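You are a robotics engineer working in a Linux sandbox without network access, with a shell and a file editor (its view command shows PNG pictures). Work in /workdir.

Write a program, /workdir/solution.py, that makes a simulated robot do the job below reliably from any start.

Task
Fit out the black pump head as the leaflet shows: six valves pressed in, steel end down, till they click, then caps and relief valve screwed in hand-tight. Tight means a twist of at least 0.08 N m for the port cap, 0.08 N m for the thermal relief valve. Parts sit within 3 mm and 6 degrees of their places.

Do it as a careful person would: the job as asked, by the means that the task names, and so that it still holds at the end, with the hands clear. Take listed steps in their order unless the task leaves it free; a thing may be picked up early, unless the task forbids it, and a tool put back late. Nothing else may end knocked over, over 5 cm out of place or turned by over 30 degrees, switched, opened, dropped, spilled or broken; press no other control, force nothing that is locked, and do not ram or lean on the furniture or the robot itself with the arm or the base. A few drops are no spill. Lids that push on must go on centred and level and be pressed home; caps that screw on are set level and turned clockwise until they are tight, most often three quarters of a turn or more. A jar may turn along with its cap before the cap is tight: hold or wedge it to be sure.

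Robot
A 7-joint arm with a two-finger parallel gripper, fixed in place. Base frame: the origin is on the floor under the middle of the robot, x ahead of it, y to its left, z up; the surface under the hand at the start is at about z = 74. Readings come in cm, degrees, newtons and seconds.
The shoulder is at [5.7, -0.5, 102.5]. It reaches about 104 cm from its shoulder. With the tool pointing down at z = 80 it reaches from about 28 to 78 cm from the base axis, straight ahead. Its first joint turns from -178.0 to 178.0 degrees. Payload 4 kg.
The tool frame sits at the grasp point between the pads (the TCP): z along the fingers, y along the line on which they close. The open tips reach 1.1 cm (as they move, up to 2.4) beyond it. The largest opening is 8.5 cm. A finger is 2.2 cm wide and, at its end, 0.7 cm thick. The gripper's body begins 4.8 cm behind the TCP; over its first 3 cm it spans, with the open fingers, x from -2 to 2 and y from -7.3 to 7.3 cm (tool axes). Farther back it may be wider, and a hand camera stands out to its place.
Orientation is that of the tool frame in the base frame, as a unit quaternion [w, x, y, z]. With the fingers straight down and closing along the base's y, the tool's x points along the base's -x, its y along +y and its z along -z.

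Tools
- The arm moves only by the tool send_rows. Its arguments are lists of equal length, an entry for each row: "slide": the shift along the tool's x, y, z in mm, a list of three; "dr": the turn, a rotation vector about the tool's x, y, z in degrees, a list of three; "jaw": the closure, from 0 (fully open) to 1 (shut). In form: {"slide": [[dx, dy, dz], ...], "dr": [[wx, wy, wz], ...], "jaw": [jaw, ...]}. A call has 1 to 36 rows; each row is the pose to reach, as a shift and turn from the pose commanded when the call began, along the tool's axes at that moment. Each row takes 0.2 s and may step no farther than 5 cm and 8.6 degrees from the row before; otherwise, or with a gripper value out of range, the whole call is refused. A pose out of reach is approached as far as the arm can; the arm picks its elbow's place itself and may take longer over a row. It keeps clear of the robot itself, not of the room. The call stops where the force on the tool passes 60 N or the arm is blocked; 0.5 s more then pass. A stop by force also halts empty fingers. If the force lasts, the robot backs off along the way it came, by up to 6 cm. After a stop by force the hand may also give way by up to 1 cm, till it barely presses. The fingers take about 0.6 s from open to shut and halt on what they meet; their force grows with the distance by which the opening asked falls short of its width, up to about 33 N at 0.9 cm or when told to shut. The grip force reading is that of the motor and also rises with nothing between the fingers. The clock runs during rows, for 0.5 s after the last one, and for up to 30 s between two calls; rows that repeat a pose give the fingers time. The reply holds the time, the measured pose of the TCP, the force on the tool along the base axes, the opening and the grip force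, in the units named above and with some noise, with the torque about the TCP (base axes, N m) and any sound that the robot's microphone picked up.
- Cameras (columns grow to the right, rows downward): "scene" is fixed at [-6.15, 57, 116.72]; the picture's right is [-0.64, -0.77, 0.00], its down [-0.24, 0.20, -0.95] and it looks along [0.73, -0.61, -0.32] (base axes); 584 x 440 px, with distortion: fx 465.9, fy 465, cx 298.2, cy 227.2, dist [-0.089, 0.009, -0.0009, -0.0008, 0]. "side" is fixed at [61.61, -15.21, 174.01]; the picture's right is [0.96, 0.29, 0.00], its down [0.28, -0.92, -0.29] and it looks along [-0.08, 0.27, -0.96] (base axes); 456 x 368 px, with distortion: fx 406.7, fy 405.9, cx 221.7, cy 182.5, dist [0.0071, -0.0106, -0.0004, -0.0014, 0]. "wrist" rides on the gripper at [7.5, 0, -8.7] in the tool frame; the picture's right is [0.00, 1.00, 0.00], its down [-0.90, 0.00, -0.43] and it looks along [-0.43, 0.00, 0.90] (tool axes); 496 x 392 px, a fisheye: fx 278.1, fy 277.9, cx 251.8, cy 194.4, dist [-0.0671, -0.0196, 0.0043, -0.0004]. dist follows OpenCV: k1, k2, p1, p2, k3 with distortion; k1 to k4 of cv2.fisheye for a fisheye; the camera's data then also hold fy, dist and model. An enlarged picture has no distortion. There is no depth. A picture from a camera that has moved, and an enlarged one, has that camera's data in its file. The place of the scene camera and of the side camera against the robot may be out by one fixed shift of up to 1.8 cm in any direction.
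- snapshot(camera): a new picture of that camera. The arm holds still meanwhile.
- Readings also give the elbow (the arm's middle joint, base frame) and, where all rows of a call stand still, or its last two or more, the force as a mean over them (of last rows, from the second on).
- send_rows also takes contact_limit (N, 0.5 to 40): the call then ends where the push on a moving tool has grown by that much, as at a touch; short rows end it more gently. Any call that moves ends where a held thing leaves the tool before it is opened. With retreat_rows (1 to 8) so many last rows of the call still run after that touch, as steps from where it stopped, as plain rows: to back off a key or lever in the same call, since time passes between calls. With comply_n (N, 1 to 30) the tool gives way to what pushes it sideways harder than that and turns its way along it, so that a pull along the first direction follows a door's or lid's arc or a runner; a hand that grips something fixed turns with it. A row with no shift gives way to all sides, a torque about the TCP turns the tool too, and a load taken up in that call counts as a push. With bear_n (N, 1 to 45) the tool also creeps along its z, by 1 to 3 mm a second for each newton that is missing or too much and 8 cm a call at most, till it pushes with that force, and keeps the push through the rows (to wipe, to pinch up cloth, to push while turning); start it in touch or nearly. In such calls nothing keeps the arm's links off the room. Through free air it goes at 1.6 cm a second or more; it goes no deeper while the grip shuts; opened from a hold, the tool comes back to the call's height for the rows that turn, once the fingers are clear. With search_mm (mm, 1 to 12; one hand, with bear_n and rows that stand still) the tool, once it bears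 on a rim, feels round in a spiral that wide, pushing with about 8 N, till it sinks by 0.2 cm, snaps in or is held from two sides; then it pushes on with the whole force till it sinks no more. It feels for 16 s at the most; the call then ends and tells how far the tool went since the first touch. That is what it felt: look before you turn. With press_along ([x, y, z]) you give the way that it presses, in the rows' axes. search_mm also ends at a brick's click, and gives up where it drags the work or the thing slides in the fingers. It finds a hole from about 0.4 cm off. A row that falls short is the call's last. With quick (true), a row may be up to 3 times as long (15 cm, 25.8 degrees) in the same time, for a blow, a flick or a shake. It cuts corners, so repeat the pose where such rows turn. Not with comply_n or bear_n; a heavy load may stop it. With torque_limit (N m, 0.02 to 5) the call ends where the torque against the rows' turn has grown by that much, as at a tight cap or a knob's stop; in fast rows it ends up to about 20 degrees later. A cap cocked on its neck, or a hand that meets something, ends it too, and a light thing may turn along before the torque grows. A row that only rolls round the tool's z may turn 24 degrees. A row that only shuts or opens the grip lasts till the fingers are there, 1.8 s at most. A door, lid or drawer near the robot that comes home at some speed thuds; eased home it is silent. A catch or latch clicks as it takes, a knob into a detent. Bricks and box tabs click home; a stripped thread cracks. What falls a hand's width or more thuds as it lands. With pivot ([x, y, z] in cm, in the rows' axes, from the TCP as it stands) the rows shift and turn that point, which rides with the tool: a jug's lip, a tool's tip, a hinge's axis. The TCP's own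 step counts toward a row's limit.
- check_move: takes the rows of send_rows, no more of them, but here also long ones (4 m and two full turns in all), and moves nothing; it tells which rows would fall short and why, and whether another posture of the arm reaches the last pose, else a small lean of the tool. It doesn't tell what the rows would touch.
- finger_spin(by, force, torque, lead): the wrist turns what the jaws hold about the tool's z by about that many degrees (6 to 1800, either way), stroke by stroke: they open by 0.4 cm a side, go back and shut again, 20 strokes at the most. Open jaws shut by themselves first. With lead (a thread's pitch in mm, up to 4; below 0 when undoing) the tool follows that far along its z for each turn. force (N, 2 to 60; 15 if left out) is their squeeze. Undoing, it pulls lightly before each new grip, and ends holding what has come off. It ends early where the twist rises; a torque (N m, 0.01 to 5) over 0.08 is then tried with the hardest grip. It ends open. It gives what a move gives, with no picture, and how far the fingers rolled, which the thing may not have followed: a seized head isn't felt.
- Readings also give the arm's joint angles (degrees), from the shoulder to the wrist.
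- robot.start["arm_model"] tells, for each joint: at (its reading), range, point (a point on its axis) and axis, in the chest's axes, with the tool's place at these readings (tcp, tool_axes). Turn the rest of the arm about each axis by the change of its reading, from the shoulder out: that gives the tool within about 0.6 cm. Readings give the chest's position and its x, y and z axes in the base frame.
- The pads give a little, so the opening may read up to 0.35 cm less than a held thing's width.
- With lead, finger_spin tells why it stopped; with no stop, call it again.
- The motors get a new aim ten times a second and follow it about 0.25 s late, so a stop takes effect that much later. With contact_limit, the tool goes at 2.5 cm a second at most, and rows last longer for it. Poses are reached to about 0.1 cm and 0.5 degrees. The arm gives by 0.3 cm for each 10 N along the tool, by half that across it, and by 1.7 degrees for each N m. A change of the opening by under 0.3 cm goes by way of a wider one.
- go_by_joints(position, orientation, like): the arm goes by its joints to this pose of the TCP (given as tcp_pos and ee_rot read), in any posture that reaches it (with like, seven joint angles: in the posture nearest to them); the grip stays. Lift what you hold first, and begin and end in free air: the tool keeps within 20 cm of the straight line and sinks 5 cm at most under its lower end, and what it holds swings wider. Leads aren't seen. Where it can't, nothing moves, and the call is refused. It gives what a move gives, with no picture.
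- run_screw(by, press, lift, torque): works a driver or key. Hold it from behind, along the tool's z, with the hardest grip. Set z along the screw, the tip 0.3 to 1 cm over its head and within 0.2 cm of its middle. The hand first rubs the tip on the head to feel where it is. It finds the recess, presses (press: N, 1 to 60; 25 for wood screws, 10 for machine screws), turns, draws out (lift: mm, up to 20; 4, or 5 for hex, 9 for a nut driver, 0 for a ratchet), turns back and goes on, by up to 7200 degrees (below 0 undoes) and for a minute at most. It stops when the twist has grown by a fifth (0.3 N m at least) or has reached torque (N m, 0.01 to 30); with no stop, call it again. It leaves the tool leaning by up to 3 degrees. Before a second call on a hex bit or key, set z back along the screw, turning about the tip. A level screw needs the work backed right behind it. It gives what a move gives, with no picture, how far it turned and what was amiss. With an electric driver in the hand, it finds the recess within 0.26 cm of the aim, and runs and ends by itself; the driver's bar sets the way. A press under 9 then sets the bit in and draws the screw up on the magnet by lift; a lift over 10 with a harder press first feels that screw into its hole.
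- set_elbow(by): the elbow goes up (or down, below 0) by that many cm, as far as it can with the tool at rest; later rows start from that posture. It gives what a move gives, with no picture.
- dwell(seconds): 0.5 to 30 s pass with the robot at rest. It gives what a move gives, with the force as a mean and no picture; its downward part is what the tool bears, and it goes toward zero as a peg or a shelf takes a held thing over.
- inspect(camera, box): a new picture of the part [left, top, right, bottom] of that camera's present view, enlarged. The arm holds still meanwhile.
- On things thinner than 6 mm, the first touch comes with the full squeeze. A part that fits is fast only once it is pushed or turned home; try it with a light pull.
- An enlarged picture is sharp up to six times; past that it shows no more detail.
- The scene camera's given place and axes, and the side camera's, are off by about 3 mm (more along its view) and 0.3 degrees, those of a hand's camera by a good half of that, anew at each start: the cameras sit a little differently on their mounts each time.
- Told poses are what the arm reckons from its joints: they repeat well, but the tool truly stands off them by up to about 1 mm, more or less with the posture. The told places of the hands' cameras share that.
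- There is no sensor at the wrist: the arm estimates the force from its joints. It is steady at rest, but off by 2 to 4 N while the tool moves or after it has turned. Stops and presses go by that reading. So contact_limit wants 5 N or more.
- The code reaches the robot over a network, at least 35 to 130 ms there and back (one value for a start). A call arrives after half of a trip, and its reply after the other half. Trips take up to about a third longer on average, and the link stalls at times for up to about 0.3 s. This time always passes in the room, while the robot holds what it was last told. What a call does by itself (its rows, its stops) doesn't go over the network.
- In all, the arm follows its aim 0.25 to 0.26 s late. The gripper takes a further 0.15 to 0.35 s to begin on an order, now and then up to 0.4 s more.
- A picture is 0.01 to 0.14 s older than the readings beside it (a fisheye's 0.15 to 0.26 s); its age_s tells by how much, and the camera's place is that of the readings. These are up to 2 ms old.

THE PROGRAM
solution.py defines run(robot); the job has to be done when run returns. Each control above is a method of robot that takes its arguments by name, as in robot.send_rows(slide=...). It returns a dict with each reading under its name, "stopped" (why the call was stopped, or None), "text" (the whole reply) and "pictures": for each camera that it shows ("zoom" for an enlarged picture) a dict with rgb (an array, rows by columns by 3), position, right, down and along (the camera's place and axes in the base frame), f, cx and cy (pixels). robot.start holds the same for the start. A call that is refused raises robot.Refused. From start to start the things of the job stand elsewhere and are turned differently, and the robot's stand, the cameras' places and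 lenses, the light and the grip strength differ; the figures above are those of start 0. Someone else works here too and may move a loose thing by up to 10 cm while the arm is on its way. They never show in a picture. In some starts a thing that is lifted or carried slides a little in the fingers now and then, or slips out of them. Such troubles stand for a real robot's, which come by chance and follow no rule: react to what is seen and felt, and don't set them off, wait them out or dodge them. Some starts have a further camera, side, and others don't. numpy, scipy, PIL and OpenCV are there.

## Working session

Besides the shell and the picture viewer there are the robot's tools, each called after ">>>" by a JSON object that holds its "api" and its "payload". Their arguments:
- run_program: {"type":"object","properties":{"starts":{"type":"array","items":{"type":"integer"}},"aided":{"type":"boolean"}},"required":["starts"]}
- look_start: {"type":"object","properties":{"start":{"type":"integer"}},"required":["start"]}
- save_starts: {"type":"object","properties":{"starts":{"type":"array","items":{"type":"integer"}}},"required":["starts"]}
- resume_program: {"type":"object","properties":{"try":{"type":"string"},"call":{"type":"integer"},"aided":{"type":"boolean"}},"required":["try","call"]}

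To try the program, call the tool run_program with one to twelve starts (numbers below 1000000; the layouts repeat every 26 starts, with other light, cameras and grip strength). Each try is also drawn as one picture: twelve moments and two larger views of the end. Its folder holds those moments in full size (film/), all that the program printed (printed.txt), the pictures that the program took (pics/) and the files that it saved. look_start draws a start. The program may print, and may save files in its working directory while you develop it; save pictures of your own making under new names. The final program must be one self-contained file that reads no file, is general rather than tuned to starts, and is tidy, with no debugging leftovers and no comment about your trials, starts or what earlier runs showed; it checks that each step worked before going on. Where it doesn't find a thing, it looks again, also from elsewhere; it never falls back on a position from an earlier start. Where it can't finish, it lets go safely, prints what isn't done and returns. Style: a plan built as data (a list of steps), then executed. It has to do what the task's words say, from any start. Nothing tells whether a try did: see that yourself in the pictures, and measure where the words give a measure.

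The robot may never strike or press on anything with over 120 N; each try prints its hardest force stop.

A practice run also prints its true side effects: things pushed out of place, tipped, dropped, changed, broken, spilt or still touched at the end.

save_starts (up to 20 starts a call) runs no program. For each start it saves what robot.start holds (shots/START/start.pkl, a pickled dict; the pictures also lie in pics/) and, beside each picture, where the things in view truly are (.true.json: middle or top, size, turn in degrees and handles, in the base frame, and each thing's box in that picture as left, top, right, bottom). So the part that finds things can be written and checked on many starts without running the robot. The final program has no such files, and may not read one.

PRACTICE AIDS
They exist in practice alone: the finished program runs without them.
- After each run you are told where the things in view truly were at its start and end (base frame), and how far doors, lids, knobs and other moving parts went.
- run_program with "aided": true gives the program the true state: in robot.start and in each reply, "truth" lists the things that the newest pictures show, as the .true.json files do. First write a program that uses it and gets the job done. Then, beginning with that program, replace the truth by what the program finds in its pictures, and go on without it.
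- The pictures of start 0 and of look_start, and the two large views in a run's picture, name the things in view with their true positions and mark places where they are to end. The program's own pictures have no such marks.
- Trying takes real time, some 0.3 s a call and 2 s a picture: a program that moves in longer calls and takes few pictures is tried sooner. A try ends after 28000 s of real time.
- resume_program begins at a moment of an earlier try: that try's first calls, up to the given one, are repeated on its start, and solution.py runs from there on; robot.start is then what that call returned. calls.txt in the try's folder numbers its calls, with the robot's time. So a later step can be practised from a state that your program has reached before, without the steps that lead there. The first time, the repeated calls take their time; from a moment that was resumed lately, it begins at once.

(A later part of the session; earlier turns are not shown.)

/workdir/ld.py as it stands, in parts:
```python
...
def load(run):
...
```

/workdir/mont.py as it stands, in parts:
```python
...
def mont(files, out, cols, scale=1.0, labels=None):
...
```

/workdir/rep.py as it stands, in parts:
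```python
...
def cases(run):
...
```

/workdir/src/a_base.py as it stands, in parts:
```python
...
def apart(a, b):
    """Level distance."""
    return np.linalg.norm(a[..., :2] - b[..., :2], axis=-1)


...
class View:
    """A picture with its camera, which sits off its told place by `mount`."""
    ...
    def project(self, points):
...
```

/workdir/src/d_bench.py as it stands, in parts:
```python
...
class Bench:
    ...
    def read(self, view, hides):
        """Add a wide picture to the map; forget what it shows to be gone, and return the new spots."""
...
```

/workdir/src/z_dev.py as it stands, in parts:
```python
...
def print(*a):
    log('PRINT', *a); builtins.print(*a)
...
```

```bash
cd /workdir && cat src/e_job.py
```

```text
# ---------------------------------------------------------------- the job

class Trouble(Exception):
    """Something did not go as it should."""


class Job:
    def __init__(self, robot):
        self.arm = Arm(robot)
        self.bench = None
        self.held = None  # the part in the fingers, in the hand's frame
        self.aside = 0.0  # where the camera sees the middle between the fingers
        self.last_seen = None  # where the part being worked on was last known to be
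        self.rounds = 0

    @property
    def level(self):
        """The height at which the fingertips pass over everything."""
        return self.bench.rim + 4.6

    def clues(self, centre, half):
        return Clues(self.arm.zoom(centre, half), self.bench.wood)

    # ---- looking

    def find_head(self):
        arm, guess = self.arm, BENCH_GUESS + RIM
        view = View(arm.lens)
        for bearing in (0, -40, 40, -75, 75, None):
            score, head, _ = spot_head(view, view.eye[:2] + [8, 0], 45, [guess], range(0, 360, 3), 0.2)
            if score > 0.15 and self.measure_head(head, guess):
                return
            if bearing is not None:
                arm.move(at_height(arm.tip, max(arm.tip[2], guess + 18)))
                arm.raise_elbow(at_height(arm.shoulder[:2] + 50 * heading(bearing), guess + 24))
                arm.move(rest=1, width=8.5)
                view = arm.snapshot()
        raise Trouble('the pump head was not found')

    def measure_head(self, head, rim):
        """Fix the head's pose and the camera's mount by three pictures and a touch."""
        arm = self.arm
        bearing = arm.bearing(head)
        arm.raise_elbow(at_height(head[:2] - 4 * heading(bearing), rim + 14))
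        views = []
        for yaw in (bearing + 90, bearing - 90, bearing):
            arm.move(at_height(head[:2] - 4 * heading(yaw), rim + 6), yaw, 0, width=8.5, rest=2)
            views.append(arm.zoom(at_height(head, rim), 10))
        edges = [ring_edges(view, head, rim) for view in views]
        head, _, share = fit_head(views, edges, head, rim)
        if share < 0.6:
            return False
        rim = self.feel(port_places(head)[[0, 1, 3, 4]].mean(0), rim, 6, 1.2)
        arm.move(arm.tip + 4 * UP)
        if rim is None:
            return False
        head, arm.mount, _ = fit_head(views, edges, head, rim)
        self.bench, self.last_seen = Bench(head, rim), head
        return True

    def survey(self):
        """Look over the bench from a ring of places, other ones each time."""
        arm, bench = self.arm, self.bench
        first = arm.bearing(bench.head) + 30 * self.rounds
        self.rounds += 1
        for angle in first + np.arange(0, 360, 60):
            under = bench.head[:2] + 19 * heading(angle)
            yaw = arm.bearing(under)
            tip = at_height(under - 5 * heading(yaw), bench.z + 23)
            arm.travel(tip, yaw, arm.least_lean(tip, yaw, 10), self.level, width=8.5, rest=2)
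            for spot in bench.read(arm.snapshot(), arm.hides):
                part = bench.recognise([self.clues(spot, 4)], spot, KINDS)
                if part is None or all(apart(part.centre, thing.centre) > 1.5 for thing in bench.things):
                    bench.things.append(part or Thing(spot))
        bench.things = [thing for thing in bench.things if thing.kind or bench.from_edge(thing.centre[None]) > 0]

    def look_at(self, spot, half):
        """Close pictures of a spot from three sides."""
        arm, clues = self.arm, []
        for side in sorted((-70, 0, 70), reverse=arm.yaw > arm.bearing(spot)):
            yaw = arm.bearing(spot) + side
            tip = at_height(spot, max(self.level, spot[2] + 6))
            lean = arm.least_lean(tip, yaw)
            tip[2] -= 2 * min(0, self.bench.headroom(tip + hand_outline(8.5) @ hand_down(yaw, lean).T))
            arm.travel(tip, yaw, lean, self.level, width=8.5, rest=2)
            clues.append(self.clues(spot, half))
        return clues

    def examine(self, thing):
        """Find out what an unknown thing is and how it lies."""
        bench = self.bench
        spot = at_height(thing.centre, bench.z + 1.2)
        part = bench.recognise(self.look_at(spot, 4.5), spot, KINDS, 2.0, fallen=True)
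        thing.examined, thing.kind = True, None
        if part:
            part.examined = True
            bench.things = [other for other in bench.things
                            if other is not thing and apart(other.centre, part.centre) > 1.8] + [part]

    def locate(self, kind):
        """The part to take next. While one of its kind is missing, search outward from where it was last seen."""
        bench = self.bench
        for _ in range(3):
            old = list(bench.things)
            if bench.lacks(kind):
                self.survey()
            unknown = [thing for thing in bench.loose(None) if apart(thing.centre, bench.head) < 36]
            for thing in sorted(unknown, key=lambda thing: apart(thing.centre, self.last_seen) + 15 * (thing in old)):
                if bench.lacks(kind) and thing in bench.things and not thing.examined:
                    self.examine(thing)
            if bench.loose(kind):
                return min(bench.loose(kind), key=lambda part: (bench.stands(part), apart(part.centre, bench.head)))
            bench.things = [thing for thing in bench.things if thing.kind]
        raise Trouble(f'no {KINDS[kind].name} was found')

    # ---- taking and putting down

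    def room(self, tip, yaw, lean, width, but=None):
        """The least gap round the hand at a pose and on the way down to it."""
        points = tip + hand_outline(width) @ hand_down(yaw, lean).T
        return self.bench.gap(np.r_[points, points + 1.5 * UP, points + 3 * UP], but)

    def standing_grip(self, part):
        """The pose (tip, yaw, lean) with most room to take a standing part from above."""
        arm, kind = self.arm, KINDS[part.kind]
        bearing = arm.bearing(part.centre)
        sides = np.arange(-90, 91, 10)
        if part.kind == 'cap':
            sides = wrap(azimuth(part.rot[:, 0]) + 30 - bearing, 60) + np.arange(-60, 61, 60)
        options = []
        for side in sides:
            yaw = bearing + side
            lean = arm.least_lean(at_height(part.centre, self.level + 1), yaw)
            tip = part.centre + UP * (SHAPES[part.kind].height / 2 - kind.depth + 1.1 * np.sin(np.radians(lean)))
            merit = min(self.room(tip, yaw, lean, kind.opening, part), 1.0) - 0.002 * abs(side) - 0.02 * lean
            options.append((merit, tip, yaw, lean))
        return max(options, key=lambda option: option[0])[1:]

    def reach(self, *pose, **options):
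        arrived = self.arm.travel(*pose, **options)
        if self.held:
            self.check_grip()
        if not arrived:
            raise Trouble('the arm did not get there')

    def take(self, part):
        """Check a standing part from just above it, and grip it."""
        arm, bench = self.arm, self.bench
        tip, yaw, lean = self.standing_grip(part)
        opening = KINDS[part.kind].opening
        bench.things.remove(part)
        self.reach(at_height(tip, max(tip[2] + 3, bench.z + 5)), yaw, lean, self.level, width=opening, rest=2)
        seen = bench.recognise([self.clues(part.centre, 3.2)], part.centre, [part.kind], 0.8)
        if seen is None or not bench.stands(seen):
            raise Trouble('the part is not where it was')
        if part.kind == 'cap':
            yaw += wrap(azimuth(seen.rot[:, 0]) + 30 - yaw, 60)
        self.grip(seen, tip + at_height(seen.centre - part.centre, 0), yaw, lean)

    def grip(self, part, tip, yaw, lean):
        arm = self.arm
        tip = tip - self.aside * hand_down(yaw, lean)[:, 1]
        arm.move(at_height(tip, arm.tip[2]), yaw, lean)
        arm.move(tip, contact_limit=8, step=0.5)
        if arm.at[2] > tip[2] + 0.4:
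            raise Trouble('the fingers met something on the way down')
        arm.move(width=0, rest=1)
        if arm.width < 1.2:
            raise Trouble('the fingers shut on nothing')
        centre = (part.centre - arm.at) @ arm.turned
        self.held = Thing(np.array([centre[0], self.aside, centre[2]]), arm.turned.T @ part.rot, part.kind)

    def in_hand(self, tip, rot):
        """The held part as it is with the hand at that pose."""
        return Thing(tip + rot @ self.held.centre, rot @ self.held.rot, self.held.kind)

    def check_grip(self):
        if self.arm.width < 1.2:
            raise Trouble('the part slipped out of the fingers')

    def carry(self, goal, yaw, lean, above):
        """Bring the held part's lowest point to `above` over a goal; returns the tips' place for the goal itself."""
        part = self.in_hand(np.zeros(3), hand_down(yaw, lean))
        tip = goal - part.centre + part.drop() * UP
        level = self.bench.rim + 2.6 + tip[2] - goal[2]
        self.reach(tip + above * UP, yaw, lean, level, step=3, rest=2)
        return tip

    def let_go(self, opening):
        self.arm.move(width=opening)
        self.held = None

    def free_place(self, leans):
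        """A roomy spot of the bench and a yaw at which the hand can work there with these leans."""
        arm, bench = self.arm, self.bench
        spots = at_height(bench.cells[::10, ::10].reshape(-1, 2), bench.z + 1.2)
        space = np.minimum(bench.gap(spots[:, None]), bench.from_edge(spots) - 3)
        options = []
        for spot, free in zip(spots[space > 2], space[space > 2]):
            for yaw in arm.bearing(spot) + np.array([-90, -65, 65, 90]):
                if apart(spot, arm.shoulder) > 32 and all(42 < arm.stretch(spot, yaw, lean) < 68 for lean in leans):
                    points = np.concatenate([spot + hand_outline(4.5) @ hand_down(yaw, lean).T for lean in leans])
                    merit = min(bench.gap(points), bench.headroom(points), 2.5) + 0.2 * min(free, 6)
                    options.append((merit - 0.005 * apart(spot, arm.at), at_height(spot, bench.z), yaw))
        if not options:
            raise Trouble('there is no room on the bench')
        return max(options, key=lambda option: option[0])[1:]

    def put_down(self, lean):
        """Set the held part on the bench with the hand at that lean."""
        arm = self.arm
        spot, yaw = self.free_place((-30, 60))
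        tip = self.carry(spot, yaw, lean, 2.0)
        arm.move(tip - 0.5 * UP, contact_limit=6, step=0.3)
        self.bench.things.append(self.in_hand(arm.at, arm.turned))
        self.last_seen = spot
        self.let_go(arm.width + 1.4)
        arm.move(arm.tip + 3 * UP, step=1)

    def turning_grip(self, part):
        """A pose to take a fallen part, and the lean that sets it down as nearly upright as can be."""
        arm, bench, axis = self.arm, self.bench, part.rot[:, 2]
        station = part.centre + axis * (KINDS[part.kind].station - SHAPES[part.kind].height / 2)
        bearing = arm.bearing(station)
        if abs(axis[2]) > 0.97:
            yaws = azimuth(part.rot[:, 0]) + 30 + np.arange(0, 360, 60 if part.kind == 'cap' else 15)
        else:
            yaws = azimuth(axis) + np.array([0, 180])
        options = []
        for yaw in bearing + wrap(yaws - bearing):
            tilt = np.degrees(np.arctan2(axis[:2] @ heading(yaw), axis[2]))
            for lean in range(-35, 61, 5):
                rot = hand_down(yaw, lean)
                stretch = arm.stretch(station + 5 * UP, yaw, lean)
                if abs(yaw - bearing) > 115 or not (42 if lean > 30 else 30) < stretch < ARM_SPAN:
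                    continue
                for deeper in (0.7, 0.4, 0.15):
                    tip = station + deeper * rot[:, 2]
                    points = tip + hand_outline(KINDS[part.kind].opening + 0.6) @ rot.T
                    tip = tip + UP * max(0, bench.z + 0.15 - points[:, 2].min())
                    room = self.room(tip, yaw, lean, KINDS[part.kind].opening + 0.6, part)
                    if abs(lean) > 20:
                        room = min(room, bench.headroom(points) + 1)
                    across, _, beyond = (tip - station) @ rot
                    merit = 3 * min(room, 0.4) + 1.5 * min(beyond, 0.3) + 0.2 * beyond - 0.3 * abs(across)
                    for goal in (0, -90, 90):
                        last = wrap(lean + tilt - goal)
                        if -36 <= last <= 63:
                            cost = 0.8 * (goal != 0) + 0.002 * (abs(lean - 12) + abs(last - 12) + abs(yaw - bearing))
                            options.append((merit - cost, tip, yaw, lean, last))
        if not options:
            raise Trouble('the fallen part is out of reach')
        return max(options, key=lambda option: option[0])[1:]

    def turn_over(self, part):
        """Take a fallen part and set it down again, upright or a quarter turn from it."""
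        self.bench.things.remove(part)
        tip, yaw, lean, last = self.turning_grip(part)
        self.reach(tip + 3.5 * UP, yaw, lean, self.level + 2, width=KINDS[part.kind].opening + 0.6)
        self.grip(part, tip, yaw, lean)
        self.put_down(last)

    # ---- fitting

    def measure_grip(self):
        """See how the part sits in the fingers now."""
        arm, shape = self.arm, SHAPES[self.held.kind]
        part, (ahead, across, _) = self.in_hand(arm.at, arm.turned), arm.turned.T
        clues = [self.clues(part.centre - 0.3 * UP, 3)]

        def between_fingers(points):
            return np.abs((points - arm.at) @ across - self.aside) < arm.width / 2

        shifts = np.mgrid[-0.3:0.31:0.06, -0.24:0.25:0.06, -1.2:0.31:0.06].reshape(3, -1).T
        places = part.centre + shifts @ np.array([np.cross(UP, across), across, UP])
        rots = [turn(across, pitch) @ part.rot for pitch in range(-18, 19, 6)]
        guesses = [(part.centre, part.rot)] + [found[1:] for found in scan(shape, rots, places, clues)[:2]]
        free = np.array([[*ahead, 0, 0, 0], [*across, 0, 0, 0], [*arm.turned[:, 2], 0, 0, 0],
                         [0, 0, 0, *across / 2], [0, 0, 0, *UP]])
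        fits = [polish(shape, *guess, clues, free, between_fingers) for guess in guesses]
        scores = [agreement(shape, *fit, clues, between_fingers)[0] for fit in fits]
        if max(scores) < 0.45:
            raise Trouble('the part does not sit in the fingers as it should')
        centre, rot = fits[np.argmax(scores)]
        self.held = Thing((centre - arm.at) @ arm.turned, arm.turned.T @ rot, self.held.kind)
        self.aside = self.held.centre[1]

    def set_in(self, port):
        """Carry the held part to a port and lower it in; let go only once it is deep enough."""
        arm, name = self.arm, self.held.kind
        kind, place = KINDS[name], self.bench.ports[port]
        bearing = arm.bearing(place)
        yaw = bearing + wrap(self.bench.head[2] + 45 - bearing, 90)
        mouth = KINDS['valve'].stand if name == 'cap' else 0.0
        for miss in ((0, 0), (0, 0), (0.1, 0), (-0.1, 0), (0, 0.1), (0, -0.1)):
            if apart(arm.at, place) > 3:
                self.carry(place, yaw, arm.lean, 2.0)
            else:
                arm.move(arm.tip + UP * (place[2] + 2.0 - self.foot()[2]), step=1, rest=1)
            self.check_grip()
            self.measure_grip()
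            axis = self.held.rot[:, 2]
            lean = np.degrees(np.arctan2(axis[0], -axis[2]))
            foot = self.held.centre - axis * SHAPES[name].height / 2
            tip = place + [*miss, 0] - hand_down(yaw, lean) @ foot
            lowest = max(tip[2] - kind.sink - 0.4, place[2] + 1.1 * abs(np.sin(np.radians(lean))) + 0.03)
            arm.follow([(*tip[:2], arm.tip[2], yaw, lean), (*tip[:2], tip[2] + mouth + 0.4, yaw, lean)], step=0.6)
            arm.steer(foot, place + [*miss, 0])
            arm.move(at_height(arm.tip, lowest), contact_limit=7, step=0.25)
            self.check_grip()
            if place[2] - self.foot()[2] > kind.sink - (0.3 if name == 'valve' else 0.2):
                return self.let_go(arm.width + 0.8)
        raise Trouble('the part does not go into its port')

    def foot(self):
        part = self.in_hand(self.arm.at, self.arm.turned)
        return part.centre - part.rot[:, 2] * SHAPES[part.kind].height / 2

    def feel(self, place, top, force, above=0.8):
        """Push down with shut fingertips on what should reach up to `top`; its true height, or None."""
        arm = self.arm
        start = at_height(place, top + above) - self.aside * hand_down(arm.yaw)[:, 1]
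        arm.travel(start, arm.yaw, 0, top + above)
        arm.move(width=0)
        return None if arm.move(start - 2 * above * UP, contact_limit=force, step=0.25) else arm.at[2]

    def press(self, step):
        """Press a valve till it clicks."""
        home = self.bench.rim + KINDS[step.kind].stand
        self.arm.heard = ''
        for force in (14, 22, 30):
            top = self.feel(self.bench.ports[step.port], home, force)
            self.arm.move(at_height(self.arm.tip, home + 1.2))
            if top is None or top > home + 0.45:
                break
            if 'snap' in self.arm.heard or top < home + 0.05:
                return
        raise Trouble('the valve did not click home')

    def screw(self, step):
        """Turn a part in till it is tight, and feel that it has gone down."""
        arm, place, kind = self.arm, self.bench.ports[step.port], KINDS[step.kind]
        top, yaw = place[2] - kind.sink + SHAPES[step.kind].height, arm.yaw
        for _ in range(3):
            grip = at_height(place, top - 0.55 * kind.depth) - self.aside * hand_down(yaw)[:, 1]
            arm.move(at_height(grip, max(grip[2], arm.tip[2])), yaw, 0, width=kind.opening, step=1)
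            arm.move(grip, contact_limit=8, step=0.4)
            tight = arm.spin(1)
            arm.move(at_height(arm.tip, top + 0.8))
            arm.move(yaw=yaw, lean=0)
            top = self.feel(place, top - 0.3, 6)
            if top is None:
                break
            arm.move(at_height(arm.tip, top + 0.8))
            if tight and top < place[2] + kind.stand + 0.12:
                return
        raise Trouble(f'the {kind.name} did not screw home')

    def fit(self, step):
        """Carry out one step of the plan, trying again where something goes wrong."""
        bench, kind = self.bench, KINDS[step.kind]
        for _ in range(14):
            part = self.locate(step.kind)
            try:
                if bench.stands(part):
                    self.take(part)
                    self.set_in(step.port)
                    getattr(self, step.fastening)(step)
                    centre = bench.ports[step.port] + UP * (kind.stand - SHAPES[step.kind].height / 2)
                    return bench.fitted.append(Thing(centre, kind=step.kind))
                if part.examined:
                    self.turn_over(part)
                else:
                    self.examine(part)
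            except Trouble as trouble:
                print(f'{kind.name} at port {step.port + 1}: {trouble}; trying again')
                self.last_seen = self.arm.at
                self.clear_away()
                self.arm.raise_elbow(at_height(bench.head, bench.z + 23))
        raise Trouble(f'the {kind.name} could not be fitted')

    def clear_away(self):
        """Put down what is held and lift the open hand clear."""
        arm = self.arm
        try:
            if self.held and arm.width > 1.2:
                self.put_down(np.clip(arm.lean, -30, 60))
        except Trouble as trouble:
            print(trouble)
        self.let_go(max(arm.width + 0.8, 2.8))
        arm.move(at_height(arm.tip, max(arm.tip[2], self.level + 3)))


def run(robot):
    job, left = Job(robot), list(PLAN)
    try:
        job.find_head()
        while left:
            job.fit(left[0])
            left.pop(0)
    except (Trouble, robot.Refused) as trouble:
        print(f'Stopped: {trouble}.')
    if job.bench:
        job.clear_away()
        job.arm.move(job.arm.tip + 8 * UP)
    if left:
        print('Not done:', ', '.join(f'{KINDS[step.kind].name} {step.port + 1}' for step in left))
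    else:
        print('All parts are fitted.')
```

```bash
cd /workdir && cat dev.py src/z_dev.py rep.py blk.py ld.py t12.py t15.py t16.py t13.py
```

```text
import pickle, time, builtins
_LOG = open('log.txt', 'w')
def log(*a):
    builtins.print(*a, file=_LOG, flush=True)
def _short(s):
    return (s or '').replace('the force on the tool changed by as much as was asked', 'CONTACT').replace("; the commanded pose now lies on the row's line, as far along it as the tool got", '').replace('; the commanded pose is now the measured one', ';meas')
class Spy:
    """Logs every call."""
    def __init__(s, robot):
        s._r = robot; s.start = robot.start; s.Refused = robot.Refused; s.truth = robot.start.get('truth'); s.n = 0; s.pics = []; s.last = robot.start; s.tag = ''; s.calls = []
    def __getattr__(s, name):
        f = getattr(s._r, name)
        def call(**k):
            r = f(**k); s.n += 1
            if r.get('truth') is not None: s.truth = r['truth']
            if 'tcp_pos' in r:
                s.last = r
                extra = [l for l in r['text'].split('\n') if not l.startswith(('t:', 'tcp_pos', 'ee_rot', 'force:', 'wrist_t', 'gripper_w', 'grip_f', 'elbow', 'chest', 'joint', 'mean force', 'stopped'))]
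                o = {a: b for a, b in k.items() if a not in ('slide', 'dr', 'jaw', 'position', 'orientation', 'like')}
                log(f"  #{s.n} {name}{o or ''} t={r['t']} p={r['tcp_pos']} F={r['force']} w={r['gripper_width']} g={r['grip_force']} q={[round(x) for x in r['joint angles']]}", _short(r['stopped']), extra or '')
                s.calls.append(dict(n=s.n, name=name, tag=s.tag, **{a: b for a, b in r.items() if a != 'pictures'}))
            elif name == 'check_move':
                log(f"  #{s.n} check", r)
            for c, p in (r.get('pictures') or {}).items():
                s.pics.append(dict(n=s.n, tag=s.tag, cam=k.get('camera'), pic=p, truth=r.get('truth'), tcp=s.last['tcp_pos'], rot=s.last['ee_rot'], width=s.last['gripper_width']))
            return r
        return call
    def save(s):
        pickle.dump(s.pics, open('pics.pkl', 'wb')); pickle.dump(s.calls, open('calls.pkl', 'wb'))



# ================================================================ development wrapper
import functools, traceback
_run = run
_depth = [0]
def _fmt(v):
    if isinstance(v, Thing):
        return f"<{v.kind} {np.round(v.centre, 2).tolist()} tilt {np.degrees(np.arccos(np.clip(v.rot[2, 2], -1, 1))):.0f} az {azimuth(v.rot[:, 2]):.0f} x {azimuth(v.rot[:, 0]):.0f}>"
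    if isinstance(v, np.ndarray): return str(np.round(v, 2).tolist()) if v.size < 8 else 'arr'
    if isinstance(v, (float, np.floating)): return f'{v:.2f}'
    if isinstance(v, Step): return f'{v.kind} {v.port}'
    if isinstance(v, (list, tuple)): return '(' + ','.join(_fmt(x) for x in v[:8]) + ')'
    if isinstance(v, (Clues, View, dict)) or callable(v): return '.'
    return str(v)
def _near(spy, c):
    T = spy.truth or []
    if not T: return ''
    t = min(T, key=lambda t: np.linalg.norm(np.subtract(t['centre'], c)))
    return f"T:{t['name'][:11]} {t['centre']} tilt {t['tilt']} yaw {t['yaw']}"
def _trace(cls, name, spy):
    f = getattr(cls, name)
    @functools.wraps(f)
    def g(self, *a, **k):
        if name == 'fit': log('==', _fmt(a[0])); spy.step = _fmt(a[0])
        old = spy.tag; spy.tag = f'{getattr(spy, "step", "")}/{name}'
        if name not in ('recognise', 'read', 'standing_grip', 'turning_grip', 'free_place', 'locate'): log('>', name, _fmt(a))
        try: r = f(self, *a, **k)
        except Exception as e:
            log('!', name, repr(e)); raise
        finally: spy.tag = old
        x = ''
        if name == 'recognise': x = _fmt(a[1]) + ' ' + _near(spy, r.centre if r else a[1]) + ' ' + ' '.join(_AG[-12:]); _AG.clear()
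        if name == 'measure_grip': x = _fmt(self.held.centre) + _fmt(self.held.rot[:, 2]) + _near(spy, self.arm.at) + ' ' + ' '.join(_AG); _AG.clear()
        if name in ('set_in', 'press', 'screw', 'put_down', 'feel'): x = _near(spy, self.arm.at - UP)
        if name == 'measure_head' and r: log('HEAD', self.bench.head.tolist(), self.arm.mount.tolist(), self.bench.rim)
        if name == 'survey': x = ' '.join(f'{t.kind}{np.round(t.centre[:2], 1).tolist()}' for t in self.bench.things); spy.maps.append((self.bench.bare.copy(), self.bench.inland.astype('f2'), self.bench.wood))
        if r is not None or x: log('<', name, _fmt(r), x)
        return r
    setattr(cls, name, g)
_AG = []
_agreement = agreement
def agreement(shape, *a, **k):
    r = _agreement(shape, *a, **k)
    _AG.append([n for n, s in SHAPES.items() if s is shape][0][0] + '%.2f/%.2f' % tuple(r))
    return r
def print(*a):
    log('PRINT', *a); builtins.print(*a)
def run(robot):
    spy = Spy(robot); spy.maps = []; spy.step = ''
    for n in [n for n, f in vars(Job).items() if callable(f) and n not in ('__init__', 'clues', 'room', 'in_hand', 'check_grip', 'foot', 'look_at', 'let_go', 'reach')]: _trace(Job, n, spy)
    _trace(Bench, 'recognise', spy)
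    try: _run(spy)
    except Exception: log(traceback.format_exc()); raise
    finally:
        spy.save(); pickle.dump(spy.maps, open('maps.pkl', 'wb'))
exec(open('ld.py').read())
import sys
def cases(run):
    P,h,m,rim,wood=load(run); wood=pickle.load(open(f'runs/{run}/maps.pkl','rb'))[0][2]
    Z=iter([p for p in P if p['pic'].get('model')!='fisheye' and p['tag'].split('/')[-1] in('survey','examine','take')])
    b=Bench(h,rim); b.wood=wood
    for l in open(f'runs/{run}/log.txt'):
        mm=re.match(r'< recognise (None|<.*?>) (\[.*?\]) ',l)
        if mm:
            p=next(Z); Q=[p]+([next(Z),next(Z)] if p['tag'].endswith('examine') else [])
            yield b,m,np.array(eval(mm[2])),Q,l
AG=[]
_a=agreement
def agreement(shape,*a,**k):
    r=_a(shape,*a,**k); AG.append([n for n,s in SHAPES.items() if s is shape][0][0]+'%.2f/%.2f'%tuple(r)); return r
import sys,re
txt=open(f'runs/{sys.argv[1]}/log.txt').read()
full='-q' in sys.argv; nocalls='-n' in sys.argv
for i,blk in enumerate(txt.split('== ')):
    if (i and blk.startswith(tuple(a for a in sys.argv[2:] if a[0]!='-'))) or (i==0 and 'pre' in sys.argv):
        for l in blk.split('\n'):
            if nocalls and l.startswith('  #') and 'stopped' not in l and 'heard' not in l and 'spin' not in l: continue
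            if not full: l=re.sub(r' q=\[[^]]*\]','',l)
            l=l.replace("; the commanded pose now lies on the row's line",'').replace('send_rows','').replace("'contact_limit': ",'cl').replace('stopped in row','stop')
            l=re.sub(r'CONTACT.*?(\[|$)',r'CONTACT \1',l)
            print(l[:250])
import pickle,re,time
exec(''.join(open(f).read() for f in sorted(__import__('glob').glob('src/[a-e]_*.py'))))
from mont import mont
NAME={'check valve':'valve','port cap':'cap','thermal relief valve':'relief'}
def load(run):
    import os
    P=pickle.load(open(f'runs/{run}/pics.pkl','rb'))
    f=f'runs/{run}/log.txt' if os.path.exists(f'runs/{run}/log.txt') else f'runs/{run}/printed.txt'
    l=[l for l in open(f) if l.startswith('HEAD')][0]
    h,m=[np.array(eval(x)) for x in re.findall(r'\[.*?\]',l)[:2]]
    rim=float(l.split()[-1])
    v=View(P[0]['pic'],m);pts=at_height(grid(h[:2],14,.5),74)
    wood=np.log(np.median(v.sample(pts)[v.sees(pts)],0)+10)
    return P,h,m,rim,wood
def draw(shape,c,rot,view,im=None,col=(255,0,0),clear=None):
    im=view.rgb.copy() if im is None else im
    for p in sketch(shape,c,rot,view,clear)[1]: cv2.circle(im,(int(p[0]*16),int(p[1]*16)),16,col,-1,cv2.LINE_AA,4)
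    return im
exec(open('ld.py').read())
import sys
R_=[]
for s in range(39,51):
    run=f'012_start{s}'
    P,h,m,rim,wood=load(run); ports=port_places(h)
    C={c['n']:c for c in pickle.load(open(f'runs/{run}/calls.pkl','rb'))}
    Q=iter([p for p in P if p['tag'].endswith('measure_grip')])
    for l in open(f'runs/{run}/log.txt'):
        if 'did not click' in l: break
        if l.startswith('< measure_grip'):
            p=next(Q); kind,port=p['tag'].split('/')[0].split(); port=int(port)
            c,ax=[np.array(eval(x)) for x in re.findall(r'\[.*?\]',l)[:2]]
            R=Rotation.from_quat(np.roll(p['rot'],-1)).as_matrix()
            v=View(p['pic'],m); w=v.on_plane(ring_edge(v,ports[port],rim,RING_OUTER[port]),rim); w=w[(w-ports[port])@R[:2,0]>0.3]
            ring=ports[port]+least_squares(lambda x:(apart(w,ports[port]+x)-RING_OUTER[port])/0.015,[0,0],loss='cauchy').x
            foot=c-ax*SHAPES[kind].height/2
        if "contact_limit': 7" in l:
            n=int(re.search(r'#(\d+)',l)[1]); o=[]
            for k in (n-1,n):
                R=Rotation.from_quat(np.roll(C[k]['ee_rot'],-1)).as_matrix(); f=np.array(C[k]['tcp_pos'])+TIP*R[:,2]+R@foot
                o+=list(f[:2]-ring)
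            tipz=C[n]['tcp_pos'][2]-TIP-rim
            R_.append((kind[0],s,*o,rim-f[2],tipz,C[n]['force'][2]))
for k in 'vc':
    A=np.array([r[1:] for r in R_ if r[0]==k]); e=np.hypot(A[:,3],A[:,4]); A=A[np.argsort(e)]; e=np.sort(e)
    print(k,'drift in descent',np.round((A[:,3:5]-A[:,1:3]).mean(0),3),np.round((A[:,3:5]-A[:,1:3]).std(0),3),'before',np.round(A[:,1:3].mean(0),3),np.round(A[:,1:3].std(0),3))
    print(' '.join('%.2f:%.2f/%.2f'%(x,a[5],a[6]) for x,a in zip(e,A)))
exec(open('rep.py').read())
for s in (45,40,41,48):
  n=0
  for b,m,spot,Q,l in cases(f'012_start{s}'):
    sc=[float(x[1:5]) for x in re.findall(r' v\d\.\d\d',l.split('yaw')[-1]) for x in [x.strip()]]
    if 'T:check' in l and '<valve' in l and n>1: continue
    if sc and max(sc)>0.42:
        n+='T:check' in l and '<valve' in l
        cl=[Clues(View(p['pic'],m),b.wood) for p in Q]; AG.clear()
        r=b.recognise(cl,spot,['valve','seal'],2.0 if len(Q)>1 else 1.4,fallen=len(Q)>1)
        print(s,len(Q),r and (r.kind,np.round(r.centre,1).tolist()),re.search(r'T:.*?\]',l)[0],' '.join(AG))
exec(open('rep.py').read())
ims=[]
def stats(name,part,cl,wood):
    o=[]
    for c in cl:
        _,_,_,skin,st=sketch(SHAPES[part.kind],part.centre,part.rot,c.view)
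        r=pick_pixels(np.log(c.view.rgb.astype(np.float32)+10)-wood,skin); w=st[:,PALE]+st[:,BLACK]
        o.append('%.2f'%np.average(r[:,0],weights=w))
    print(name,*o)
for s in (45,40,43,44,50):
  n=0
  for b,m,spot,Q,l in cases(f'012_start{s}'):
    if 'T:oil' in l and '<valve' in l and len(Q)==3:
        cl=[Clues(View(p['pic'],m),b.wood) for p in Q]
        c=np.array(eval(re.search(r'T:.*?(\[.*?\])',l)[1])); c[2]=b.z+.45
        c,R=polish(SHAPES['seal'],c,np.eye(3),cl,np.eye(6)[:3],blurs=(.15,.07,.035))
        stats(f'{s} seal',Thing(c,R,'seal'),cl,b.wood)
        v=cl[1].view;k=v.project(c).astype(int)
        if len(ims)<8: ims.append(cv2.resize(draw(SHAPES['seal'],c,R,v)[k[1]-80:k[1]+80,k[0]-80:k[0]+80] if len(ims)%2 else v.rgb[k[1]-80:k[1]+80,k[0]-80:k[0]+80],None,fx=2,fy=2,interpolation=cv2.INTER_CUBIC))
    if 'T:check' in l and '<valve' in l and n<9:
        n+=1
        stats(f'{s} valve',Thing(np.array(eval(re.search(r'\[.*?\]',l)[0])),np.eye(3),'valve'),[Clues(View(Q[0]['pic'],m),b.wood)],b.wood)
mont(ims,'v/a.png',4)
import re,sys,glob,numpy as np
from collections import defaultdict
D=defaultdict(list)
N={'check valve':'v','port cap':'c','thermal rel':'r'}
for f in sorted(sum([glob.glob(f'runs/{r}_start*/log.txt') for r in sys.argv[1:]],[])):
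    ctx=''
    for l in open(f):
        if l.startswith(('> survey','> examine','> take')): ctx=l.split()[1]
        m=re.match(r'< recognise (None|<.*?>) (\[.*?\]) T:(.*?) (\[.*?\]) tilt (\S+) yaw \S+ (.*)',l)
        if not m: continue
        sc=[(x[0],*map(float,x[1:].split('/'))) for x in m[6].split()]
        spot=eval(m[2]); t=eval(m[4]); near=np.hypot(spot[0]-t[0],spot[1]-t[1])<2.5
        name=m[3] if near else 'nothing'
        for k in 'vcr':
            s=[x for x in sc if x[0]==k]
            if s:
                b=max(s,key=lambda x:x[1]+.5*x[2]); D[(ctx,k,name+('' if not near or float(m[5])<5 else ' fallen'))].append((b[1],b[2],f[5:16]))
for (ctx,k,name),v in sorted(D.items()):
    true=N.get(name.replace(' fallen',''))==k
    v=sorted(v,key=lambda x:(x[0]+.5*x[1])*(1 if true else -1))
    if true or v[0][0]+.5*v[0][1]>0.68: print(ctx,k,name,'TRUE' if true else 'false',len(v),' '.join('%.2f/%.2f(%s)'%(a,b,c[9:]) for a,b,c in v[:6]))
```

View /workdir/start0/pics/000_wrist.png

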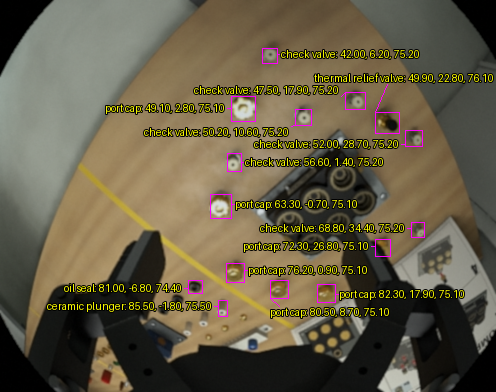

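View /workdir/start0/pics/000_side.png

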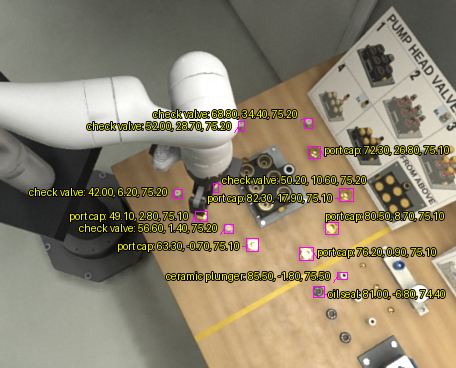

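```bash
cd /workdir && cat > t17.py <<'E'
exec(open('rep.py').read())
ims=[];cnt={}
import glob,os
for run in sorted(glob.glob('runs/01[12]_start*')):
  run=os.path.basename(run)
  try:
    for b,m,spot,Q,l in cases(run):
        t=re.search(r'T:(.*?) (\[.*?\])',l); c=np.array(eval(t[2]))
        if t[1][:3] in('oil','cer') and apart(c,spot)<2.5 and cnt.get((t[1],len(Q)),0)<(3 if len(Q)==3 else 3):
            cnt[(t[1],len(Q))]=cnt.get((t[1],len(Q)),0)+1
            v=View(Q[len(Q)//2]['pic'],m); k=v.project(c).astype(int); r=int(2.2*v.picture['f']/np.linalg.norm(c-v.eye))
            ims.append(cv2.resize(cv2.getRectSubPix(v.rgb,(2*r,2*r),(float(k[0]),float(k[1]))),(256,256),interpolation=cv2.INTER_CUBIC)); print(run,t[1],len(Q),l[:150].strip())
  except Exception as e: print(run,e)
mont(ims,'v/a.png',4)
E
python t17.py; python - <<'E'
import json,glob
names={}
for f in glob.glob('/workdir/shots/*/pics/*.true.json'):
    d=json.load(open(f))
    for t in (d if isinstance(d,list) else d.get('things',[])):
        names.setdefault(t['name'],t)
for n,t in names.items(): print(n,{k:v for k,v in t.items() if k not in('name','box')})
E
```

```text
011_start10 ceramic plu 1 < recognise None [58.7, -52.72, 75.25] T:ceramic plu [59.2, -51.7, 75.5] tilt 0 yaw 95.0 v0.32/0.66 c0.16/0.04 r0.20/0.00
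011_start10 oil seal 1 < recognise None [52.3, -57.52, 75.25] T:oil seal [52.5, -57.9, 74.4] tilt 0 yaw 138.0 v0.39/0.56 c0.21/0.00 r0.30/0.08
011_start10 oil seal 1 < recognise None [52.9, -51.92, 75.25] T:oil seal [52.5, -52.1, 74.4] tilt 0 yaw 95.0 v0.45/0.59 c0.22/0.00 r0.38/0.06
011_start10 ceramic plu 3 < recognise None [58.9, -64.12, 75.25] T:ceramic plu [59.2, -63.3, 75.5] tilt 0 yaw 107.0 v0.13/0.48 v0.34/0.66 c0.15/0.07 c0.11/0.11 c0.12/0.09 c0.10
011_start10 oil seal 3 < recognise <valve [52.6, -52.42, 75.01] tilt 178 az -140 x 180> [52.9, -51.92, 75.25] T:oil seal [52.5, -52.1, 74.4] tilt 0 yaw 95.0 v0.39/0.58 v0.65
011_start10 ceramic plu 3 < recognise None [58.7, -52.72, 75.25] T:ceramic plu [59.2, -51.7, 75.5] tilt 0 yaw 95.0 v0.21/0.47 v0.42/0.65 c0.15/0.04 c0.13/0.05 c0.14/0.06 c0.11/
011_start10 oil seal 1 < recognise <valve [52.47, -58.03, 75.2] tilt 6 az -13 x -0> [52.3, -57.52, 75.25] T:oil seal [52.5, -57.9, 74.4] tilt 0 yaw 138.0 v0.36/0.59 v0.66/0.
011_start10 ceramic plu 1 < recognise <valve [59.11, -57.56, 75.24] tilt 1 az -71 x -0> [59.3, -58.32, 75.25] T:ceramic plu [59.2, -57.5, 75.5] tilt 0 yaw 138.0 v0.15/0.48 v0.3
011_start10 ceramic plu 3 < recognise None [59.3, -52.32, 75.25] T:ceramic plu [59.2, -51.7, 75.5] tilt 0 yaw 95.0 v0.41/0.67 c0.15/0.09 r0.23/0.00
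011_start10 ceramic plu 1 < recognise None [59.3, -52.32, 75.25] T:ceramic plu [59.2, -51.7, 75.5] tilt 0 yaw 95.0 v0.12/0.44 v0.30/0.67 c0.13/0.07 c0.10/0.13 c0.09/0.13 c0.09/
011_start10 generator raised StopIteration
011_start7 generator raised StopIteration
012_start40 oil seal 3 < recognise None [57.9, -47.41, 75.25] T:oil seal [57.5, -47.1, 74.4] tilt 0 yaw 95.0 v0.30/0.46 v0.55/0.46 c0.27/0.00 c0.15/0.01 c0.15/0.01 c0.14/0.0
012_start40 oil seal 3 < recognise <valve [57.42, -52.94, 74.95] tilt 173 az 158 x 178> [57.3, -52.41, 75.25] T:oil seal [57.5, -52.9, 74.4] tilt 0 yaw 138.0 v0.33/0.54 v0.6
check valve {'centre': [51.0, -1.5, 75.2], 'size': [1.9, 1.9, 2.4], 'yaw': -155.0, 'tilt': 0, 'foot_top_z': [74.0, 76.4]}
port cap {'centre': [42.4, -29.6, 75.1], 'size': [2.7, 3.1, 2.2], 'yaw': -27.0, 'tilt': 0, 'foot_top_z': [74.0, 76.2]}
thermal relief valve {'centre': [56.7, -1.3, 76.1], 'size': [2.5, 2.2, 4.3], 'yaw': -54.0, 'tilt': 0, 'foot_top_z': [74.0, 78.3]}
oil seal {'centre': [52.5, -47.1, 74.4], 'size': [2.4, 2.4, 0.9], 'yaw': 95.0, 'tilt': 0, 'foot_top_z': [74.0, 74.9]}
ceramic plunger {'centre': [59.2, -46.7, 75.5], 'size': [1.6, 1.6, 3.0], 'yaw': 95.0, 'tilt': 0, 'foot_top_z': [74.0, 77.0]}
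valve leaflet {'centre': [92.7, -22.4, 87.3], 'size': [42.0, 19.3, 26.5], 'yaw': -88.0, 'tilt': 0, 'foot_top_z': [74.0, 100.5]}
```

View /workdir/v/a.png

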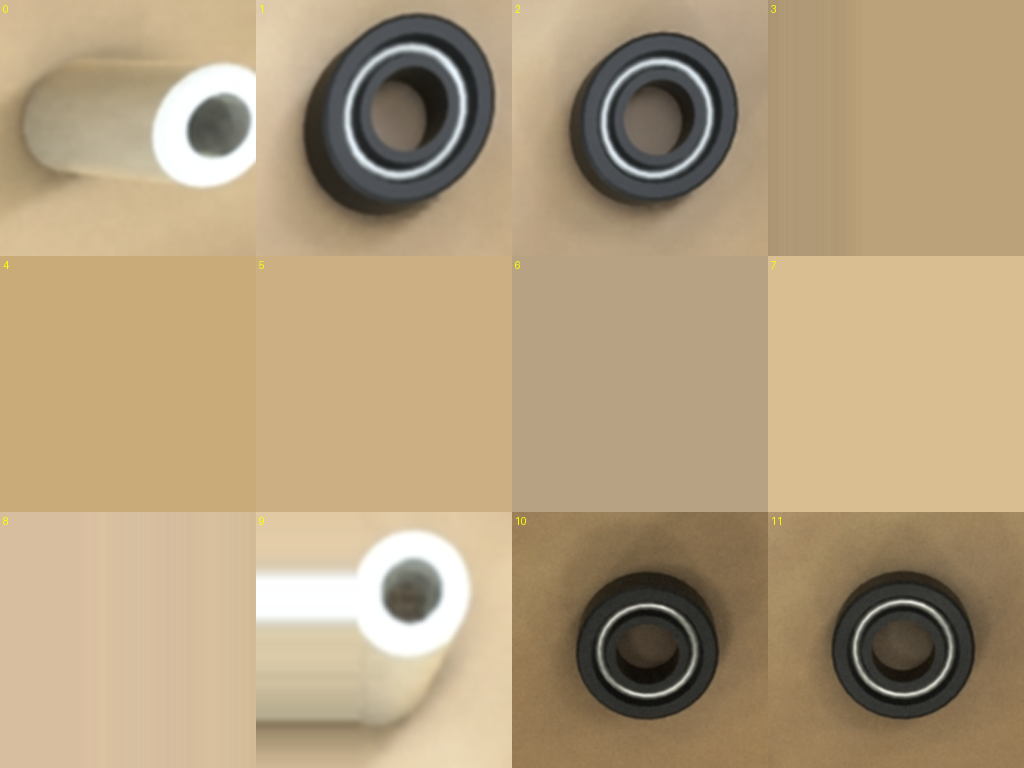

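```bash
cd /workdir && cp -r src old/src_012 && python - <<'E'
import pickle,numpy as np
for s in (39,41,42,46,47,48,49):
    C=pickle.load(open(f'runs/012_start{s}/calls.pkl','rb')); q=np.array([c['joint angles'] for c in C[3:]])
    print(s,len(C),C[-1]['t'],q.min(0).round(),q.max(0).round())
E
python blk.py 012_start39 'valve 1' 'cap 2' | cut -c1-200
```

```text
39 265 1136.8 [   3.    1.  -14.   31.  -37.   24. -171.] [ 53.  70.  45. 122.  14.  89.  28.]
41 335 1265.4 [ -95.   -9. -117.   39. -176. -117. -162.] [  5.  87.  54. 126.  18.  79. 175.]
42 245 1041.8 [ -18.   -7.  -17.   36.  -44.   29. -170.] [ 38.  69.  54. 124.  13.  76.  43.]
46 284 1142.4 [ -49.   -4.  -18.   37.  -44.   21. -168.] [ 20.  69.  53. 125.  16.  84.  80.]
47 248 1093.7 [   8.    1.  -12.   30.  -37.   24. -171.] [ 52.  70.  44. 121.  11.  90.  17.]
48 298 1241.0 [ -26.    0.   -8.   28.  -39.   25. -167.] [ 43.  86.  49. 118.  12.  88.  72.]
49 232 1068.5 [ -46.   -9.  -10.   37.  -47.   22. -167.] [ 16.  68.  57. 126.   4.  79.  28.]
valve 1
> fit (valve 1)
< locate <valve [72.4, 26.19, 75.26] tilt 0 az 0 x 1> 
> take (<valve [72.4, 26.19, 75.26] tilt 0 az 0 x 1>)
< standing_grip ([72.4, 26.19, 75.39],31.52,4) 
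  #68  t=82.8 p=[72.26, 26.14, 81.38] F=[-0.1, -0.4, -0.8] w=2.79 g=0.1  
< recognise <valve [72.34, 26.18, 75.26] tilt 0 az 0 x 0> [72.4, 26.19, 75.26] T:check valve [72.5, 26.3, 75.2] tilt 0 yaw 116.0 v0.88/0.60 v0.50/0.52
> grip (<valve [72.34, 26.18, 75.26] tilt 0 az 0 x 0>,[72.34, 26.18, 75.39],31.52,4)
  #70  t=83.9 p=[72.14, 26.23, 81.33] F=[1.1, -0.6, -0.6] w=2.79 g=0.0  
  #71 {cl8} t=86.1 p=[72.14, 26.21, 77.65] F=[0.2, -0.1, -0.2] w=2.79 g=0.1  
  #72  t=87.6 p=[72.14, 26.19, 77.74] F=[0.6, 0.7, 0.0] w=1.68 g=42.9  
> set_in (1)
> carry ([60.19, 26.25, 79.86],0.10,4.00,2.00)
  #73  t=90.5 p=[60.05, 26.34, 85.52] F=[0.2, 0.7, 1.6] w=1.68 g=43.0  
< carry [60.18, 26.36, 81.2] 
> measure_grip ()
< measure_grip None [0.03, 0.12, 0.12][0.06, -0.0, -1.0]T:check valve [60.4, 26.4, 83.0] tilt 0 yaw 84.0 v0.83/0.66 v0.78/0.66 v0.81/0.66
  #75  t=92.3 p=[60.04, 26.35, 83.91] F=[-0.6, 0.3, 0.8] w=1.68 g=42.7  
  #76 {cl7} t=94.4 p=[60.01, 26.36, 82.32] F=[0.3, -0.9, 1.5] w=1.68 g=42.3  
  #77  t=95.7 p=[60.0, 26.36, 82.3] F=[0.1, -0.6, 0.1] w=2.52 g=0.0  
< set_in None T:check valve [60.3, 26.4, 79.6] tilt 0 yaw 82.0
> press (valve 1)
> feel ([60.19, 26.25, 79.86],80.76,14)
  #78  t=96.7 p=[60.21, 26.42, 83.92] F=[-0.6, -0.5, 0.8] w=2.52 g=0.0  
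  #79  t=98.0 p=[60.2, 26.4, 83.92] F=[-0.3, -0.3, -0.5] w=0.0 g=32.5  
  #80 {cl14} t=100.4 p=[60.17, 26.4, 83.14] F=[0.5, -0.6, 1.9] w=0.0 g=33.1 stop 7: CONTACT ['heard: snap']
< feel 80.79 T:check valve [60.3, 26.4, 79.5] tilt 0 yaw 82.0
  #81  t=101.2 p=[60.16, 26.38, 84.32] F=[0.5, 0.2, 0.4] w=0.0 g=32.9  
< press None T:check valve [60.3, 26.4, 79.5] tilt 0 yaw 82.0

cap 2
> fit (cap 2)
< locate <cap [71.42, 12.09, 75.16] tilt 0 az 0 x 23> 
> take (<cap [71.42, 12.09, 75.16] tilt 0 az 0 x 23>)
< standing_grip ([71.42, 12.09, 75.16],-6.50,0) 
  #231  t=509.8 p=[71.49, 12.09, 81.34] F=[0.5, -0.4, -0.8] w=3.8 g=0.1  
< recognise <cap [71.36, 12.07, 75.16] tilt 0 az 0 x 23> [71.42, 12.09, 75.16] T:port cap [71.5, 12.2, 75.1] tilt 0 yaw 83.0 c0.85/0.97 c0.36/0.87
> grip (<cap [71.36, 12.07, 75.16] tilt 0 az 0 x 23>,[71.36, 12.07, 75.16],-7.31,0)
  #233  t=510.9 p=[71.49, 12.23, 81.38] F=[-0.5, -0.2, -1.2] w=3.8 g=0.0  
  #234 {cl8} t=513.2 p=[71.47, 12.24, 77.48] F=[-0.6, -0.1, 0.5] w=3.8 g=0.1  
  #235  t=515.0 p=[71.46, 12.23, 77.47] F=[-0.3, 0.3, 1.2] w=2.69 g=43.2  
> set_in (2)
> carry ([63.45, 23.0, 79.86],0.10,0.00,2.00)
  #236  t=517.9 p=[63.57, 23.17, 85.25] F=[1.4, -0.7, 1.1] w=2.69 g=42.6  
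< carry [63.52, 23.15, 80.92] 
> measure_grip ()
< measure_grip None [-0.11, 0.08, -0.06][0.0, 0.0, -1.0]T:port cap [63.6, 23.2, 82.9] tilt 0 yaw 90.0 c0.84/0.84 c0.84/0.84 c0.84/0.84
  #238  t=519.4 p=[63.6, 23.16, 84.48] F=[0.3, 0.0, -0.3] w=2.69 g=43.1  
  #239  t=520.3 p=[63.64, 23.03, 84.55] F=[0.3, 0.2, -0.2] w=2.69 g=42.7  
  #240  t=521.1 p=[63.51, 23.04, 84.58] F=[-1.6, 0.0, -0.4] w=2.69 g=42.4  
  #241 {cl7} t=523.6 p=[63.51, 23.09, 82.85] F=[-0.5, -1.5, 6.0] w=2.69 g=42.2  
  #242  t=525.5 p=[63.51, 23.09, 82.86] F=[2.7, -0.3, -0.9] w=3.53 g=0.0  
< set_in None T:check valve [63.6, 23.1, 79.5] tilt 0 yaw -138.0
> screw (cap 2)
  #243  t=527.0 p=[63.58, 23.11, 83.38] F=[1.8, 0.4, -0.7] w=3.84 g=0.1  
  #244 {cl8} t=527.8 p=[63.57, 23.11, 83.38] F=[-0.1, 0.4, -0.4] w=3.84 g=0.0  
  #245 finger_spin{'by': 1080, 'force': 20, 'torque': 0.2, 'lead': 1.5} t=590.3 p=[63.51, 23.1, 83.19] F=[-2.4, -1.6, -5.0] w=4.07 g=0.1  ['fingers rolled: 880.0', 'strokes: 6']
  #246 finger_spin{'by': 1080, 'force': 20, 'torque': 0.2, 'lead': 1.5} t=626.2 p=[63.54, 23.1, 83.14] F=[1.6, -0.6, 0.0] w=4.12 g=0.0 the twist at the wrist rose to the torque asked for ['fingers rol
  #247  t=627.1 p=[63.52, 23.08, 84.74] F=[-1.1, 0.5, 0.5] w=4.07 g=0.1  
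  #248  t=628.0 p=[63.58, 23.11, 84.86] F=[0.2, 0.1, 1.6] w=4.12 g=0.1  
> feel ([63.45, 23.0, 79.86],81.36,6)
  #249  t=628.9 p=[63.46, 23.09, 84.51] F=[-0.7, 1.0, 2.1] w=4.07 g=0.0  
  #250  t=630.3 p=[63.47, 23.09, 84.52] F=[0.1, 0.3, 2.4] w=0.0 g=25.1  
  #251 {cl6} t=632.6 p=[63.5, 23.13, 83.61] F=[0.2, -0.1, -0.9] w=0.0 g=25.1 stop 7: CONTACT 
< feel 81.26 T:port cap [63.6, 23.1, 80.1] tilt 0 yaw 91.0
  #252  t=633.5 p=[63.46, 23.11, 84.39] F=[0.4, -1.5, -2.0] w=0.0 g=25.0  
< screw None T:port cap [63.6, 23.1, 80.1] tilt 0 yaw 91.0
```

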